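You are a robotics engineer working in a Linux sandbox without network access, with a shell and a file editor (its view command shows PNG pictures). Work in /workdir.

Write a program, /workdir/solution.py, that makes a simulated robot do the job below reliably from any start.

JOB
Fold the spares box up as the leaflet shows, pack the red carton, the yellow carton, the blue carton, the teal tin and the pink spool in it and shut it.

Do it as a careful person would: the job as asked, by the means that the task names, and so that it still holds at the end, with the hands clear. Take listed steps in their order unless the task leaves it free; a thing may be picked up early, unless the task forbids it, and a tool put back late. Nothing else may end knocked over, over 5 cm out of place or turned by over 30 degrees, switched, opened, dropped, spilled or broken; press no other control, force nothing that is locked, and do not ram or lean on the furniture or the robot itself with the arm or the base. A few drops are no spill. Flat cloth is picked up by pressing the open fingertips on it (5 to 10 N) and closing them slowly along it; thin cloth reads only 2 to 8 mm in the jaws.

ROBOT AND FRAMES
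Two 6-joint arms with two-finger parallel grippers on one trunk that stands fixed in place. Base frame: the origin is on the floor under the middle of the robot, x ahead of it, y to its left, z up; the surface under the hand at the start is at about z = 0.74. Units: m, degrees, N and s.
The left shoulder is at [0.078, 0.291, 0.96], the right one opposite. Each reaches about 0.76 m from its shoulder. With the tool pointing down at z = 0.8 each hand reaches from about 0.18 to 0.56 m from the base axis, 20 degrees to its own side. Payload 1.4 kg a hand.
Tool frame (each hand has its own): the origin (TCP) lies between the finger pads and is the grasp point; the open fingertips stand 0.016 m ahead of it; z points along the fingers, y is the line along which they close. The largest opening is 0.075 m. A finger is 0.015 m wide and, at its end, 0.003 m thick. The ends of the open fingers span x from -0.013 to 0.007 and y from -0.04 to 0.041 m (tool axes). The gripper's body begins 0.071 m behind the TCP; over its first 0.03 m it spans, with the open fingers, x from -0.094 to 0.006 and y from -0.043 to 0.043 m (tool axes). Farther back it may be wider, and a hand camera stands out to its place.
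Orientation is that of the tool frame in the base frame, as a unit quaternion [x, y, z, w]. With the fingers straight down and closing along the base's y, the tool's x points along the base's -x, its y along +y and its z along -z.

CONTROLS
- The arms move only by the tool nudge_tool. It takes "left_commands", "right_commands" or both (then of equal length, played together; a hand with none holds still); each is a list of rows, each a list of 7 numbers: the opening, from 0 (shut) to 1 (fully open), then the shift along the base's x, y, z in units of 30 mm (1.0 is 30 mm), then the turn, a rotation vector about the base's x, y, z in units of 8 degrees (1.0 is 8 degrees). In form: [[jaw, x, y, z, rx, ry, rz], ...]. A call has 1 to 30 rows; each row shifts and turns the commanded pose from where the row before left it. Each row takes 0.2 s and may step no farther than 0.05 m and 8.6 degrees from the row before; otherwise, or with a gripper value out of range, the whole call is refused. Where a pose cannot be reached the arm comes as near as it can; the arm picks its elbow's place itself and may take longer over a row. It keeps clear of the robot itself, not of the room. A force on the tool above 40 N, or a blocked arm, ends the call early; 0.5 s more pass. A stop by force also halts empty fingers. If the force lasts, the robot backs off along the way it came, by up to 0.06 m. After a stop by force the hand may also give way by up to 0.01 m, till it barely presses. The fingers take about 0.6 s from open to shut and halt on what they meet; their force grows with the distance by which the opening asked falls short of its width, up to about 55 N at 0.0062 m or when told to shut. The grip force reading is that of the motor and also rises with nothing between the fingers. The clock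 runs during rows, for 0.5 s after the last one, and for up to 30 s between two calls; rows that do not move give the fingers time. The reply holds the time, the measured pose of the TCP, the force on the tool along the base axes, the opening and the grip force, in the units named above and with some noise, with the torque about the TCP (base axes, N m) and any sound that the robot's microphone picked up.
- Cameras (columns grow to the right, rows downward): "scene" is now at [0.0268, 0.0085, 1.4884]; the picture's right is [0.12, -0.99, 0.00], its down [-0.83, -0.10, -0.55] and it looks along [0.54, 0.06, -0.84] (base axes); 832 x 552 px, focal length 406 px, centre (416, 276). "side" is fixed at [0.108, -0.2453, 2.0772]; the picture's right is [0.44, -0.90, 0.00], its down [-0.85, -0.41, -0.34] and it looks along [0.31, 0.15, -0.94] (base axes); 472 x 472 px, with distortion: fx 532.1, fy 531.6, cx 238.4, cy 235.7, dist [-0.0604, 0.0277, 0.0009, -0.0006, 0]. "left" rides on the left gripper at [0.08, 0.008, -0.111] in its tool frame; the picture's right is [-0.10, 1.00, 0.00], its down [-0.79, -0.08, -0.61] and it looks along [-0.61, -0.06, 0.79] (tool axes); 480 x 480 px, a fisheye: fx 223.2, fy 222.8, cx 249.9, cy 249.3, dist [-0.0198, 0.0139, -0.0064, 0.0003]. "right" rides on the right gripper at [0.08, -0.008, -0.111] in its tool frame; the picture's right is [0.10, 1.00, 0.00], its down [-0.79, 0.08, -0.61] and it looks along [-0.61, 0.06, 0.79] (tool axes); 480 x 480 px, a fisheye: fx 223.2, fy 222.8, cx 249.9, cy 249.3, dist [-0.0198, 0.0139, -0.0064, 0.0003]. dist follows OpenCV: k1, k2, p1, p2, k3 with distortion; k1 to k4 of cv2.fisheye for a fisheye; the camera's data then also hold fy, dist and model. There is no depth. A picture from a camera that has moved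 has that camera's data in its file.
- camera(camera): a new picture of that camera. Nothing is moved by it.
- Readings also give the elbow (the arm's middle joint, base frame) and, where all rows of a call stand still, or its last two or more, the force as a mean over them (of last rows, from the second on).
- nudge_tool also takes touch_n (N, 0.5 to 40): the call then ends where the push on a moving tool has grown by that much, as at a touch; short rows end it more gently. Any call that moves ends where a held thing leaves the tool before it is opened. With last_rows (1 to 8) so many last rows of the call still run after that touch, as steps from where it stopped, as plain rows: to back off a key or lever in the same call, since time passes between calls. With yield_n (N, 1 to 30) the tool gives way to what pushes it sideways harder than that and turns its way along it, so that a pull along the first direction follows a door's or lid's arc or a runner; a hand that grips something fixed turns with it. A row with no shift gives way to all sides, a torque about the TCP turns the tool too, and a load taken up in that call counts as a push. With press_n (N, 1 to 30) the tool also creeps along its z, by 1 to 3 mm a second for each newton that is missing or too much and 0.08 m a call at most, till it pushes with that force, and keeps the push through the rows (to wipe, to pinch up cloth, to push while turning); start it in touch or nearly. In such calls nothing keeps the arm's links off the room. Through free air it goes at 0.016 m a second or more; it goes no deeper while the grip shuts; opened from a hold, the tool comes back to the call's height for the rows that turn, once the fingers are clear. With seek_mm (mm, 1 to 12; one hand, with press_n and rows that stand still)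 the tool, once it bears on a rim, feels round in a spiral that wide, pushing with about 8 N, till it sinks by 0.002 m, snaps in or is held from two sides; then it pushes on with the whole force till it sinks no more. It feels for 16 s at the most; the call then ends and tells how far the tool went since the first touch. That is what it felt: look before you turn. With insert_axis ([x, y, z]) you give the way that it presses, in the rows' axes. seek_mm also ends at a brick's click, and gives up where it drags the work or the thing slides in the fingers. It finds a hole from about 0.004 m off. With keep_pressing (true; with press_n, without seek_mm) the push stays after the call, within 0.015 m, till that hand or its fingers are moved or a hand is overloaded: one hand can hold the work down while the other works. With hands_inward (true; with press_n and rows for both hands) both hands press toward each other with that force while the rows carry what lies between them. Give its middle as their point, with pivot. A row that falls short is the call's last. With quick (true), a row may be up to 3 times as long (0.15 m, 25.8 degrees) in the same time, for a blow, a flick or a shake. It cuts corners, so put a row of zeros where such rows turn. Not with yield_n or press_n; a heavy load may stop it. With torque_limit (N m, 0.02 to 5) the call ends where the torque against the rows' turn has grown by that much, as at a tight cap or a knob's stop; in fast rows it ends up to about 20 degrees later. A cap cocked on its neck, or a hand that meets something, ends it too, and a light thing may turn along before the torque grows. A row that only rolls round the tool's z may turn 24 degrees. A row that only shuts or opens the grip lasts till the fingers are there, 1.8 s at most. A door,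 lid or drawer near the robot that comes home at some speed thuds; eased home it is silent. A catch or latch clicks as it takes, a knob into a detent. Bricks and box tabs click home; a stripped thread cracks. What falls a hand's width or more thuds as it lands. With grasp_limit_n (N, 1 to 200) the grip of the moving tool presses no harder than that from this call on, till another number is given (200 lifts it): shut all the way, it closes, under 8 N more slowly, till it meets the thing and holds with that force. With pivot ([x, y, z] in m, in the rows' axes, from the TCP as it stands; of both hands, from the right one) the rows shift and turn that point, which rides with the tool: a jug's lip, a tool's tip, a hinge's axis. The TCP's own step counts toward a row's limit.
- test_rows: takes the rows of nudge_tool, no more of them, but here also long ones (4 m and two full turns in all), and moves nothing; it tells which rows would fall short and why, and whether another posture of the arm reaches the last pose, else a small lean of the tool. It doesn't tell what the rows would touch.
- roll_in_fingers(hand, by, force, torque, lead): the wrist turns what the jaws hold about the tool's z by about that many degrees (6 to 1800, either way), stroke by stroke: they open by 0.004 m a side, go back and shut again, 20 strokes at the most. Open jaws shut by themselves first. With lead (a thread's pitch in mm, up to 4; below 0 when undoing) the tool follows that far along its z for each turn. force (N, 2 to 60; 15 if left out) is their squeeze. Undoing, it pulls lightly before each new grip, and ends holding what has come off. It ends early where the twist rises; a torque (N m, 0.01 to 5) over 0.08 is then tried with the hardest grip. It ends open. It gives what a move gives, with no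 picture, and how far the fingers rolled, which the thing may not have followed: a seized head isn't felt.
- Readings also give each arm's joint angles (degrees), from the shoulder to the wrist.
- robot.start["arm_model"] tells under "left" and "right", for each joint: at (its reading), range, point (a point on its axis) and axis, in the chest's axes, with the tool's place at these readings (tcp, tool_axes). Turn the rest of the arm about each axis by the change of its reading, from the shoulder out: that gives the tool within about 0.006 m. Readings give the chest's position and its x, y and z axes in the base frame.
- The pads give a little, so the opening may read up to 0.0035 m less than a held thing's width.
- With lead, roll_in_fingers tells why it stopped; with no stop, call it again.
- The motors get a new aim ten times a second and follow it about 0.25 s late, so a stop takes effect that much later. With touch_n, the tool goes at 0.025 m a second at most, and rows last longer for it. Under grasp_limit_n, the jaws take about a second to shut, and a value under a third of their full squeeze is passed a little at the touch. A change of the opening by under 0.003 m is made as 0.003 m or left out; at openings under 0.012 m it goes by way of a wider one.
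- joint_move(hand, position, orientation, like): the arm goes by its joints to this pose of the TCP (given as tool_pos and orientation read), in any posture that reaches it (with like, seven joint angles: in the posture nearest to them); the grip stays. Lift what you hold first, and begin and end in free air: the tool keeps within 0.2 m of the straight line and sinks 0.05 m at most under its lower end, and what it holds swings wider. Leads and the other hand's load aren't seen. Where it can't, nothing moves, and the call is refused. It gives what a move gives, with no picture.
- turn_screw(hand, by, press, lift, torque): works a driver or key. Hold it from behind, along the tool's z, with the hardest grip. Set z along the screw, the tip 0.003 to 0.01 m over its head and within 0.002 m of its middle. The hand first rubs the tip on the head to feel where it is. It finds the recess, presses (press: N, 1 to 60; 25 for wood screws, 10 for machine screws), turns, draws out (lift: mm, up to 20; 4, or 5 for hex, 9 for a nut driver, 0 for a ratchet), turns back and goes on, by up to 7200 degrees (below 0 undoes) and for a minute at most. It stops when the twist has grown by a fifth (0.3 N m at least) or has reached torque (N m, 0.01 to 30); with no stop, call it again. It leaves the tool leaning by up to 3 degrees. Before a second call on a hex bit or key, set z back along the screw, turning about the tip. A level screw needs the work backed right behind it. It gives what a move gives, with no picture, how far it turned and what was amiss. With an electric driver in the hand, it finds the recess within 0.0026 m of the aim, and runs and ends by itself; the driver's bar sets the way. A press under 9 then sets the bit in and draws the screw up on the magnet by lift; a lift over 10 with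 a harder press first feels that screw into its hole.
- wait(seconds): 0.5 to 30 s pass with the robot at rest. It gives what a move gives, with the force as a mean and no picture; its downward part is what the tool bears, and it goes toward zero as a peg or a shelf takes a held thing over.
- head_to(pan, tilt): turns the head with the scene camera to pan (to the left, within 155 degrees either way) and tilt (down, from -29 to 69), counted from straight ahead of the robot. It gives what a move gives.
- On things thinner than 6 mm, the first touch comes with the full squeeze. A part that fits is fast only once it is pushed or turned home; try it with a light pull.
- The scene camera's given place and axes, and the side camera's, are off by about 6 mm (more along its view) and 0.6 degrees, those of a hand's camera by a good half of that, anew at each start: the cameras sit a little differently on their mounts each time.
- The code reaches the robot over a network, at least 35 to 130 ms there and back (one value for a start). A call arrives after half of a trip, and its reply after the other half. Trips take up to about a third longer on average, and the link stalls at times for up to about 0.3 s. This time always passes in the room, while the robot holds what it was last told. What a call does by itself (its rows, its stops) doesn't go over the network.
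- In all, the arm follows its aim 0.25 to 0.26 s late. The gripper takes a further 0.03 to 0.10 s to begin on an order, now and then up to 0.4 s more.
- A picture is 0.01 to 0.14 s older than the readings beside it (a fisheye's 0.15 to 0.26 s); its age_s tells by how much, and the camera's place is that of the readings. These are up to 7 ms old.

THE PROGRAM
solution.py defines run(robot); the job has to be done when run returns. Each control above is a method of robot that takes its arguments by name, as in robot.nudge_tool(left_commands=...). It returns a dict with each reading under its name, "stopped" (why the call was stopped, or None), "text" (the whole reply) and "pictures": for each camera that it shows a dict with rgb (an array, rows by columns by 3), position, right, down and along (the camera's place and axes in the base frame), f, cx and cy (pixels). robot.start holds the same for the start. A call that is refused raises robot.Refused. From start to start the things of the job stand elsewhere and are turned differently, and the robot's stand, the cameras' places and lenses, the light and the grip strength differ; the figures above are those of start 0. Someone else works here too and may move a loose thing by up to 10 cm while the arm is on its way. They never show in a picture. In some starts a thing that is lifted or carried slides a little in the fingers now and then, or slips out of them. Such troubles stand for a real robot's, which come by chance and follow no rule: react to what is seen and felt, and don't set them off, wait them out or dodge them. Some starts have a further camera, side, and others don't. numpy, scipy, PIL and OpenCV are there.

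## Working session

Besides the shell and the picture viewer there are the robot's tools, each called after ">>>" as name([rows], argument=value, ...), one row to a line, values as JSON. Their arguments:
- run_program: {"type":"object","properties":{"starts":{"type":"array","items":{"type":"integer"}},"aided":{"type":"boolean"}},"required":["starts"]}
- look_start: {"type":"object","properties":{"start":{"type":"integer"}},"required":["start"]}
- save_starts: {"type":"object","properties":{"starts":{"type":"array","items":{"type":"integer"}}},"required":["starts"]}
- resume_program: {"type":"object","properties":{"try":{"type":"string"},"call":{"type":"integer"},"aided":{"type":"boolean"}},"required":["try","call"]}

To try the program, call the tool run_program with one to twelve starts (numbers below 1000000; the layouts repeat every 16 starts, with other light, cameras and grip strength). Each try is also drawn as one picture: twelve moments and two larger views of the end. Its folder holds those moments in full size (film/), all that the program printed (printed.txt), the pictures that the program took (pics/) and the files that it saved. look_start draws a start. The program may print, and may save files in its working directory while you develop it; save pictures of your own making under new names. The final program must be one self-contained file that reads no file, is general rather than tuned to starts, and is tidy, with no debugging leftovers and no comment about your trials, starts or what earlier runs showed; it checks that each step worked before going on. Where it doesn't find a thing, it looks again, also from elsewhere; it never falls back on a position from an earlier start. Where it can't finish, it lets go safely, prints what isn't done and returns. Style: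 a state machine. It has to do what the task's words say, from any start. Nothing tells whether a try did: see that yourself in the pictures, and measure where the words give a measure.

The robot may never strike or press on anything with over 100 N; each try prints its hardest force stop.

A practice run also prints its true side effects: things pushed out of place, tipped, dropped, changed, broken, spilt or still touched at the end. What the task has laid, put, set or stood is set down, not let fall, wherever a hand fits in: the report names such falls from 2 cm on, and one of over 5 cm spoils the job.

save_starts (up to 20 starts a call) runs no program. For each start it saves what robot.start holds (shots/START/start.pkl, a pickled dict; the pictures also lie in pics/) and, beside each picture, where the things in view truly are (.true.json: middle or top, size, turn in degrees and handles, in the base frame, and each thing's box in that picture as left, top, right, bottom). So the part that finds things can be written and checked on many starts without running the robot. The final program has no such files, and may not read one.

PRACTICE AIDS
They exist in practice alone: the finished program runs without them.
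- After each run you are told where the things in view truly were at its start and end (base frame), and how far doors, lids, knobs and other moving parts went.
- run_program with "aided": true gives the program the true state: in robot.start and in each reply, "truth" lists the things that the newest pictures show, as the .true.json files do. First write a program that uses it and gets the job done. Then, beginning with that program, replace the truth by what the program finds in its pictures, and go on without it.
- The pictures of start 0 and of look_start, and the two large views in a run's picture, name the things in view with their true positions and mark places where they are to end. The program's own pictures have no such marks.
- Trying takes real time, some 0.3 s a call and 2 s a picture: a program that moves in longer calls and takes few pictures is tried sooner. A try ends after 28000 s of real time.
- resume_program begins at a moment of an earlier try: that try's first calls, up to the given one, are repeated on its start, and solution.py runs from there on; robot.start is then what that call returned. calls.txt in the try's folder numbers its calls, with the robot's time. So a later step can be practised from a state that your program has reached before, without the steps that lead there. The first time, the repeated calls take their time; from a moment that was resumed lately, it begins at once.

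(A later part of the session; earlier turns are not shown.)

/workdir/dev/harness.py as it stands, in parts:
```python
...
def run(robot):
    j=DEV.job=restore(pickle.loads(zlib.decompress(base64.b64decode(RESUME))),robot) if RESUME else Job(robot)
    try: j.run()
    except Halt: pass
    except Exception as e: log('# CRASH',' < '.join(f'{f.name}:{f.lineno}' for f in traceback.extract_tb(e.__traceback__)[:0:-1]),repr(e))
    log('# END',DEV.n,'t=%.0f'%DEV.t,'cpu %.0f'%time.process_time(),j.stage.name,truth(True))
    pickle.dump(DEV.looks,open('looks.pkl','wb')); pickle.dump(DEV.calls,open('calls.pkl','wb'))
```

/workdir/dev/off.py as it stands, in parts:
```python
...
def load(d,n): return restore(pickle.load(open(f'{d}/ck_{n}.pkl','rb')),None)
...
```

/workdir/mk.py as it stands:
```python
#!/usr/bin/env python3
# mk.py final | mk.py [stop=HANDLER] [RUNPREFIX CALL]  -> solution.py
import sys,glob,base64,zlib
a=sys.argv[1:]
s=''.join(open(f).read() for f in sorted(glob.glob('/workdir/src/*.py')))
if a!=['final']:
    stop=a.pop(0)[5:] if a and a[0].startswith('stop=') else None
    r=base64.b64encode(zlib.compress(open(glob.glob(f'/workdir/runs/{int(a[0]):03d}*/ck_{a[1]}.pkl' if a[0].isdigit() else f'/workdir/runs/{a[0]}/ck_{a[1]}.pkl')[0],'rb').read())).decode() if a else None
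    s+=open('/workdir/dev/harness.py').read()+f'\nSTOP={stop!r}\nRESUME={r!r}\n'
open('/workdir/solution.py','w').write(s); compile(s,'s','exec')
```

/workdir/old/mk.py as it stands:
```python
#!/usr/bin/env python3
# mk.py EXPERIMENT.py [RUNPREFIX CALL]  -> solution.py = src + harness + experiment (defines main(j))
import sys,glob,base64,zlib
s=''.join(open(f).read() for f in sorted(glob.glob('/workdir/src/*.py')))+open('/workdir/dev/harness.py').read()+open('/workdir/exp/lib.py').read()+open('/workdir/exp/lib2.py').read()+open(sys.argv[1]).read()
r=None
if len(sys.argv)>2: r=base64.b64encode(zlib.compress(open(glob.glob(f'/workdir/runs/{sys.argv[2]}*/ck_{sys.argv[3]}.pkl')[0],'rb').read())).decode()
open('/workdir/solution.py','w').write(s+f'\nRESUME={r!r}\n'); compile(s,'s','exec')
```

```bash
cd /workdir && ./mk.py && wc -l solution.py && python3 - <<'E'
import pickle,numpy as np
for n in range(16):
    T=pickle.load(open(f'/workdir/shots/{n}/T.pkl','rb')); b=T['spares box']
    print(n,np.round(1000*np.array(b['centre'][:2])),round((b['yaw']+360)%360-180),[ (k[:3],*np.round(1000*np.array(t['centre'][:2])).astype(int).tolist()) for k,t in T.items() if not k.startswith('spares') and 'centre' in t])
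E
```

```text
2228 solution.py
0 [ 514. -141.] -2 [('red', 420, 109), ('yel', 506, 129), ('blu', 632, 176), ('tea', 469, 219), ('pin', 538, 212)]
1 [ 468. -151.] 1 [('red', 320, 160), ('yel', 444, 179), ('blu', 558, 137), ('tea', 356, 261), ('pin', 491, 278)]
2 [495. -96.] 5 [('red', 392, 190), ('yel', 468, 182), ('blu', 556, 165), ('tea', 440, 273), ('pin', 574, 274)]
3 [ 398. -147.] -13 [('red', 271, 109), ('yel', 364, 141), ('blu', 513, 90), ('tea', 359, 225), ('pin', 440, 189)]
4 [ 488. -106.] 4 [('red', 311, 168), ('yel', 435, 168), ('blu', 580, 209), ('tea', 385, 277), ('pin', 479, 255)]
5 [ 452. -274.] -5 [('red', 325, 64), ('yel', 418, 35), ('blu', 536, 47), ('tea', 414, 126), ('pin', 499, 175)]
6 [ 450. -100.] -10 [('red', 325, 161), ('yel', 414, 178), ('blu', 528, 202), ('tea', 364, 268), ('pin', 458, 274)]
7 [ 334. -203.] -13 [('red', 244, 22), ('yel', 354, 28), ('blu', 465, 59), ('tea', 328, 123), ('pin', 402, 114)]
8 [ 494. -167.] -14 [('red', 358, 141), ('yel', 459, 153), ('blu', 556, 129), ('tea', 435, 221), ('pin', 554, 216)]
9 [ 452. -171.] -11 [('red', 330, 105), ('yel', 480, 120), ('blu', 570, 95), ('tea', 419, 197), ('pin', 508, 221)]
10 [ 389. -111.] -14 [('red', 270, 180), ('yel', 358, 161), ('blu', 455, 184), ('tea', 292, 279), ('pin', 375, 255)]
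11 [ 439. -161.] 1 [('red', 283, 110), ('yel', 372, 90), ('blu', 527, 86), ('tea', 365, 164), ('pin', 477, 172)]
12 [ 499. -279.] -16 [('red', 364, -8), ('yel', 509, 46), ('blu', 609, -11), ('tea', 421, 96), ('pin', 546, 124)]
13 [ 452. -198.] -12 [('red', 317, 130), ('yel', 456, 123), ('blu', 563, 90), ('tea', 412, 198), ('pin', 490, 212)]
14 [ 348. -234.] -1 [('red', 229, 63), ('yel', 339, 69), ('blu', 427, 86), ('tea', 272, 161), ('pin', 360, 175)]
15 [ 413. -247.] -10 [('red', 326, 74), ('yel', 417, 90), ('blu', 488, 55), ('tea', 322, 175), ('pin', 418, 175)]
```

>>> run_program(starts=[11,3,2,13], aided=true)

```text
start 11: the program ran to its end; ended at 836 s after 328 calls; force stops 0; side effects: none; picture: runs/070_start11/film.png
truly, at the start (base frame, m): spares box middle [0.439, -0.161, 0.741], turned -179.0 degrees; red carton middle [0.283, 0.11, 0.751], turned -91.0 degrees; spares box inside top [0.439, -0.163, 0.743], turned -179.0 degrees; yellow carton middle [0.372, 0.09, 0.751], turned -105.0 degrees; blue carton middle [0.527, 0.086, 0.751], turned -97.0 degrees; teal tin middle [0.365, 0.164, 0.751], turned -97.0 degrees; pink spool middle [0.477, 0.172, 0.748], turned -100.0 degrees; spares box right side middle [0.313, -0.163, 0.741], turned to 0.0 degrees (shut 90.0, open 0.0); spares box right back ear middle [0.316, -0.279, 0.741], turned to 0.0 degrees (shut 90.0, open 0.0); spares box right front ear middle [0.311, -0.046, 0.741], turned to -0.0 degrees (shut 90.0, open 0.0); spares box back wall middle [0.442, -0.277, 0.741], turned to -0.0 degrees (shut 90.0, open 0.0); spares box front wall middle [0.437, -0.045, 0.741], turned to -0.0 degrees (shut 90.0, open 0.0); spares box wall top middle [0.437, -0.017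, 0.741], turned to -0.0 degrees (shut 90.0, open 0.0); spares box inner wall middle [0.436, 0.011, 0.741], turned to 0.0 degrees (shut 90.0, open 0.0); spares box left side middle [0.566, -0.159, 0.741], turned to 0.0 degrees (shut 90.0, open 0.0); spares box left back ear middle [0.568, -0.274, 0.741], turned to 0.0 degrees (shut 90.0, open 0.0)
truly, at the end (base frame, m): spares box middle [0.409, -0.164, 0.742], turned -178.0 degrees; red carton middle [0.283, 0.11, 0.751], turned -91.0 degrees; spares box inside top [0.409, -0.166, 0.743], turned -178.0 degrees; yellow carton middle [0.372, 0.09, 0.751], turned -105.0 degrees; blue carton middle [0.527, 0.086, 0.751], turned -97.0 degrees; teal tin middle [0.365, 0.164, 0.751], turned -97.0 degrees; pink spool middle [0.477, 0.172, 0.748], turned -100.0 degrees; spares box right lid wing middle [0.301, -0.398, 0.742], turned to 0.0 degrees (shut 90.0, open 0.0); spares box lid flap middle [0.42, -0.498, 0.741], turned to 0.0 degrees (shut 90.0, open 0.0); spares box lid middle [0.417, -0.391, 0.741], turned to -0.0 degrees (shut 90.0, open 0.0); spares box right back ear middle [0.301, -0.284, 0.763], turned to 0.0 degrees (shut 90.0, open 0.0); spares box back wall middle [0.413, -0.28, 0.742], turned to 0.0 degrees (shut 90.0, open 0.0); spares box left lid wing middle [0.533, -0.391, 0.742], turned to 0.0 degrees (shut 90.0, open 0.0)
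truly, parts that move: spares box right side turns from 90 (shut) to 0 (open) degrees: 0 at the start, 0 to 100.7 on the way, 63.8 at the end; spares box right back ear turns from 90 (shut) to 0 (open) degrees: 0 at the start, 0 to 0 on the way, 0 at the end; spares box right front ear turns from 90 (shut) to 0 (open) degrees: -0 at the start, -0 to -0 on the way, 0 at the end; spares box back wall turns from 90 (shut) to 0 (open) degrees: -0 at the start, -0 to -0 on the way, 0 at the end; spares box front wall turns from 90 (shut) to 0 (open) degrees: -0 at the start, -0 to -0 on the way, 0 at the end; spares box wall top turns from 90 (shut) to 0 (open) degrees: -0 at the start, -0 to -0 on the way, 0 at the end; spares box inner wall turns from 90 (shut) to 0 (open) degrees: 0 at the start, 0 to 0 on the way, -0 at the end; spares box left side turns from 90 (shut) to 0 (open) degrees: 0 at the start, 0 to 0 on the way, 0 at the end
Not done: raising the sides, folding the ears in, raising the front wall, rolling the inner wall over, locking the tabs, raising the lid, folding the wings, folding the flap, packing the spares, shutting the lid

start 3: the program ran to its end; ended at 1170 s after 496 calls; force stops 0; side effects: none; picture: runs/070_start3/film.png
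truly, at the start (base frame, m): spares box middle [0.398, -0.147, 0.741], turned 167.0 degrees; red carton middle [0.271, 0.109, 0.751], turned -90.0 degrees; spares box inside top [0.398, -0.149, 0.743], turned 167.0 degrees; yellow carton middle [0.364, 0.141, 0.751], turned -80.0 degrees; blue carton middle [0.513, 0.09, 0.751], turned -108.0 degrees; teal tin middle [0.359, 0.225, 0.751], turned -117.0 degrees; pink spool middle [0.44, 0.189, 0.748], turned -122.0 degrees; spares box right side middle [0.275, -0.118, 0.741], turned to 0.0 degrees (shut 90.0, open 0.0); spares box inner wall middle [0.438, 0.019, 0.741], turned to 0.0 degrees (shut 90.0, open 0.0); spares box right front ear middle [0.303, -0.004, 0.741], turned to -0.0 degrees (shut 90.0, open 0.0); spares box wall top middle [0.432, -0.007, 0.741], turned to -0.0 degrees (shut 90.0, open 0.0); spares box right back ear middle [0.249, -0.231, 0.741], turned to 0.0 degrees (shut 90.0, open 0.0); spares box front wall middle [0.425, -0.034, 0.741], turned to -0.0 degrees (shut 90.0, open 0.0); spares box back wall middle [0.371, -0.26, 0.741], turned to -0.0 degrees (shut 90.0, open 0.0); spares box right lid wing middle [0.231, -0.345, 0.741], turned to 0.0 degrees (shut 90.0, open 0.0); spares box left front ear middle [0.548, -0.062, 0.741], turned to -0.0 degrees (shut 90.0, open 0.0)
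truly, at the end (base frame, m): spares box middle [0.394, -0.159, 0.742], turned -171.0 degrees; red carton middle [0.271, 0.109, 0.751], turned -90.0 degrees; spares box inside top [0.395, -0.161, 0.743], turned -171.0 degrees; yellow carton middle [0.364, 0.141, 0.751], turned -80.0 degrees; blue carton middle [0.513, 0.09, 0.751], turned -108.0 degrees; teal tin middle [0.359, 0.225, 0.751], turned -117.0 degrees; pink spool middle [0.44, 0.189, 0.748], turned -122.0 degrees; spares box right lid wing middle [0.316, -0.405, 0.742], turned to 0.0 degrees (shut 90.0, open 0.0); spares box lid flap middle [0.447, -0.489, 0.741], turned to 0.0 degrees (shut 90.0, open 0.0); spares box lid middle [0.43, -0.383, 0.741], turned to 0.0 degrees (shut 90.0, open 0.0); spares box right back ear middle [0.336, -0.26, 0.766], turned to 85.1 degrees (shut 90.0, open 0.0); spares box back wall middle [0.413, -0.274, 0.741], turned to -0.0 degrees (shut 90.0, open 0.0); spares box left lid wing middle [0.545, -0.368, 0.742], turned to 0.1 degrees (shut 90.0, open 0.0); spares box right side middle [0.295, -0.175, 0.766], turned to 90.6 degrees (shut 90.0, open 0.0)
truly, parts that move: spares box right side turns from 90 (shut) to 0 (open) degrees: 0 at the start, 0 to 161.5 on the way, 90.6 at the end; spares box inner wall turns from 90 (shut) to 0 (open) degrees: 0 at the start, 0 to 83.5 on the way, 44.6 at the end; spares box right front ear turns from 90 (shut) to 0 (open) degrees: -0 at the start, -78.9 to 158.2 on the way, 87.8 at the end; spares box wall top turns from 90 (shut) to 0 (open) degrees: -0 at the start, -0.1 to 97.8 on the way, 54.5 at the end; spares box right back ear turns from 90 (shut) to 0 (open) degrees: 0 at the start, -78.9 to 158.9 on the way, 85.1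 at the end; spares box front wall turns from 90 (shut) to 0 (open) degrees: -0 at the start, -3.9 to 90.6 on the way, 52.1 at the end; spares box back wall turns from 90 (shut) to 0 (open) degrees: -0 at the start, -0.9 to 0.6 on the way, -0 at the end; spares box right lid wing turns from 90 (shut) to 0 (open) degrees: 0 at the start, 0 to 0 on the way, 0 at the end
Not done: rolling the inner wall over, locking the tabs, raising the lid, folding the wings, folding the flap, packing the spares, shutting the lid

start 2: the program ran to its end; ended at 872 s after 352 calls; force stops 0; side effects: none; picture: runs/070_start2/film.png
truly, at the start (base frame, m): spares box middle [0.495, -0.096, 0.741], turned -175.0 degrees; red carton middle [0.392, 0.19, 0.751], turned -72.0 degrees; spares box inside top [0.495, -0.098, 0.743], turned -175.0 degrees; yellow carton middle [0.468, 0.182, 0.751], turned -104.0 degrees; blue carton middle [0.556, 0.165, 0.751], turned -125.0 degrees; teal tin middle [0.44, 0.273, 0.751], turned -89.0 degrees; pink spool middle [0.574, 0.274, 0.748], turned -110.0 degrees; spares box right front ear middle [0.359, 0.01, 0.741], turned to -0.0 degrees (shut 90.0, open 0.0); spares box right side middle [0.369, -0.107, 0.741], turned to 0.0 degrees (shut 90.0, open 0.0); spares box right back ear middle [0.379, -0.222, 0.741], turned to 0.0 degrees (shut 90.0, open 0.0); spares box front wall middle [0.485, 0.02, 0.741], turned to -0.0 degrees (shut 90.0, open 0.0); spares box wall top middle [0.482, 0.048, 0.741], turned to -0.0 degrees (shut 90.0, open 0.0); spares box inner wall middle [0.48, 0.075, 0.741], turned to 0.0 degrees (shut 90.0, open 0.0); spares box back wall middle [0.505, -0.212, 0.741], turned to -0.0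 degrees (shut 90.0, open 0.0); spares box right lid wing middle [0.399, -0.336, 0.741], turned to 0.0 degrees (shut 90.0, open 0.0); spares box left front ear middle [0.61, 0.032, 0.741], turned to -0.0 degrees (shut 90.0, open 0.0)
truly, at the end (base frame, m): spares box middle [0.435, -0.085, 0.742], turned -173.0 degrees; red carton middle [0.392, 0.19, 0.751], turned -72.0 degrees; spares box inside top [0.435, -0.087, 0.743], turned -173.0 degrees; yellow carton middle [0.468, 0.182, 0.751], turned -104.0 degrees; blue carton middle [0.556, 0.165, 0.751], turned -125.0 degrees; teal tin middle [0.44, 0.273, 0.751], turned -89.0 degrees; pink spool middle [0.574, 0.274, 0.748], turned -110.0 degrees; spares box right lid wing middle [0.347, -0.328, 0.742], turned to 0.0 degrees (shut 90.0, open 0.0); spares box lid flap middle [0.474, -0.417, 0.741], turned to 0.0 degrees (shut 90.0, open 0.0); spares box lid middle [0.462, -0.311, 0.742], turned to -0.0 degrees (shut 90.0, open 0.0); spares box right back ear middle [0.336, -0.214, 0.763], turned to 0.0 degrees (shut 90.0, open 0.0); spares box inner wall middle [0.415, 0.085, 0.742], turned to -0.0 degrees (shut 90.0, open 0.0)
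truly, parts that move: spares box right front ear turns from 90 (shut) to 0 (open) degrees: -0 at the start, -0 to -0 on the way, -0 at the end; spares box right side turns from 90 (shut) to 0 (open) degrees: 0 at the start, 0 to 93.8 on the way, 59.9 at the end; spares box right back ear turns from 90 (shut) to 0 (open) degrees: 0 at the start, 0 to 0 on the way, 0 at the end; spares box front wall turns from 90 (shut) to 0 (open) degrees: -0 at the start, -0 to 0.1 on the way, 0 at the end; spares box wall top turns from 90 (shut) to 0 (open) degrees: -0 at the start, -0 to -0 on the way, -0 at the end; spares box inner wall turns from 90 (shut) to 0 (open) degrees: 0 at the start, 0 to 0 on the way, -0 at the end; spares box back wall turns from 90 (shut) to 0 (open) degrees: -0 at the start, -0 to -0 on the way, 0 at the end; spares box right lid wing turns from 90 (shut) to 0 (open) degrees: 0 at the start, 0 to 0 on the way, 0 at the end
Trouble while calibrating the arms: the left hand can't reach its place
Not done: raising the sides, folding the ears in, raising the front wall, rolling the inner wall over, locking the tabs, raising the lid, folding the wings, folding the flap, packing the spares, shutting the lid

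start 13: the program ran to its end; ended at 1370 s after 513 calls; force stops 0; side effects: none; picture: runs/070_start13/film.png
truly, at the start (base frame, m): spares box middle [0.452, -0.198, 0.741], turned 168.0 degrees; red carton middle [0.317, 0.13, 0.751], turned -77.0 degrees; spares box inside top [0.451, -0.2, 0.743], turned 168.0 degrees; yellow carton middle [0.456, 0.123, 0.751], turned -89.0 degrees; blue carton middle [0.563, 0.09, 0.751], turned -109.0 degrees; teal tin middle [0.412, 0.198, 0.751], turned -73.0 degrees; pink spool middle [0.49, 0.212, 0.748], turned -100.0 degrees; spares box right front ear middle [0.353, -0.057, 0.741], turned to -0.0 degrees (shut 90.0, open 0.0); spares box right side middle [0.328, -0.172, 0.741], turned to 0.0 degrees (shut 90.0, open 0.0); spares box front wall middle [0.476, -0.084, 0.741], turned to -0.0 degrees (shut 90.0, open 0.0); spares box wall top middle [0.482, -0.057, 0.741], turned to -0.0 degrees (shut 90.0, open 0.0); spares box right back ear middle [0.305, -0.285, 0.741], turned to 0.0 degrees (shut 90.0, open 0.0); spares box inner wall middle [0.487, -0.03, 0.741], turned to 0.0 degrees (shut 90.0, open 0.0); spares box back wall middle [0.428, -0.312, 0.741], turned to -0.0 degrees (shut 90.0, open 0.0); spares box left front ear middle [0.599, -0.109, 0.741], turned to -0.0 degrees (shut 90.0, open 0.0); spares box left side middle [0.575, -0.224, 0.741], turned to 0.0 degrees (shut 90.0, open 0.0)
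truly, at the end (base frame, m): spares box middle [0.408, -0.23, 0.742], turned 173.0 degrees; red carton middle [0.317, 0.13, 0.751], turned -77.0 degrees; spares box inside top [0.408, -0.232, 0.743], turned 173.0 degrees; yellow carton middle [0.456, 0.123, 0.751], turned -89.0 degrees; blue carton middle [0.563, 0.09, 0.751], turned -109.0 degrees; teal tin middle [0.412, 0.198, 0.751], turned -73.0 degrees; pink spool middle [0.49, 0.212, 0.748], turned -100.0 degrees; spares box right lid wing middle [0.266, -0.445, 0.742], turned to 0.0 degrees (shut 90.0, open 0.0); spares box lid flap middle [0.369, -0.562, 0.741], turned to -0.0 degrees (shut 90.0, open 0.0); spares box lid middle [0.382, -0.456, 0.741], turned to -0.0 degrees (shut 90.0, open 0.0); spares box right back ear middle [0.324, -0.311, 0.766], turned to 85.4 degrees (shut 90.0, open 0.0); spares box back wall middle [0.395, -0.346, 0.741], turned to 0.0 degrees (shut 90.0, open 0.0); spares box left lid wing middle [0.497, -0.473, 0.742], turned to 0.0 degrees (shut 90.0, open 0.0); spares box left back ear middle [0.472, -0.33, 0.766], turned to 83.2 degrees (shut 90.0, open 0.0); spares box right side middle [0.308, -0.218, 0.766], turned to 90.2 degrees (shut 90.0, open 0.0)
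truly, parts that move: spares box right front ear turns from 90 (shut) to 0 (open) degrees: -0 at the start, -78.9 to -0 on the way, -41.4 at the end; spares box right side turns from 90 (shut) to 0 (open) degrees: 0 at the start, 0 to 161.5 on the way, 90.2 at the end; spares box front wall turns from 90 (shut) to 0 (open) degrees: -0 at the start, -3.3 to 0.1 on the way, -0 at the end; spares box wall top turns from 90 (shut) to 0 (open) degrees: -0 at the start, -0.2 to 0.8 on the way, -0 at the end; spares box right back ear turns from 90 (shut) to 0 (open) degrees: 0 at the start, -78.9 to 159.5 on the way, 85.4 at the end; spares box inner wall turns from 90 (shut) to 0 (open) degrees: 0 at the start, 0 to 1.8 on the way, 0 at the end; spares box back wall turns from 90 (shut) to 0 (open) degrees: -0 at the start, -0.3 to 0.8 on the way, 0 at the end; spares box left front ear turns from 90 (shut) to 0 (open) degrees: -0 at the start, -78.7 to 159 on the way, 88.6 at the end
Trouble while folding the ears in: the box doesn't look as it should
Trouble while folding the ears in: the box doesn't look as it should
Trouble while folding the ears in: the box doesn't look as it should
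Trouble while folding the ears in: the box doesn't look as it should
Trouble while folding the ears in: the box doesn't look as it should
Trouble while folding the ears in: the box doesn't look as it should
Trouble while folding the ears in: the box doesn't look as it should
Trouble while folding the ears in: the box doesn't look as it should
Trouble while folding the ears in: the box doesn't look as it should
Trouble while folding the ears in: the box doesn't look as it should
Trouble while folding the ears in: the box doesn't look as it should
Trouble while folding the ears in: the box doesn't look as it should
Trouble while folding the ears in: the box doesn't look as it should
Trouble while folding the ears in: the box doesn't look as it should
Not done: folding the ears in, raising the front wall, rolling the inner wall over, locking the tabs, raising the lid, folding the wings, folding the flap, packing the spares, shutting the lid
```

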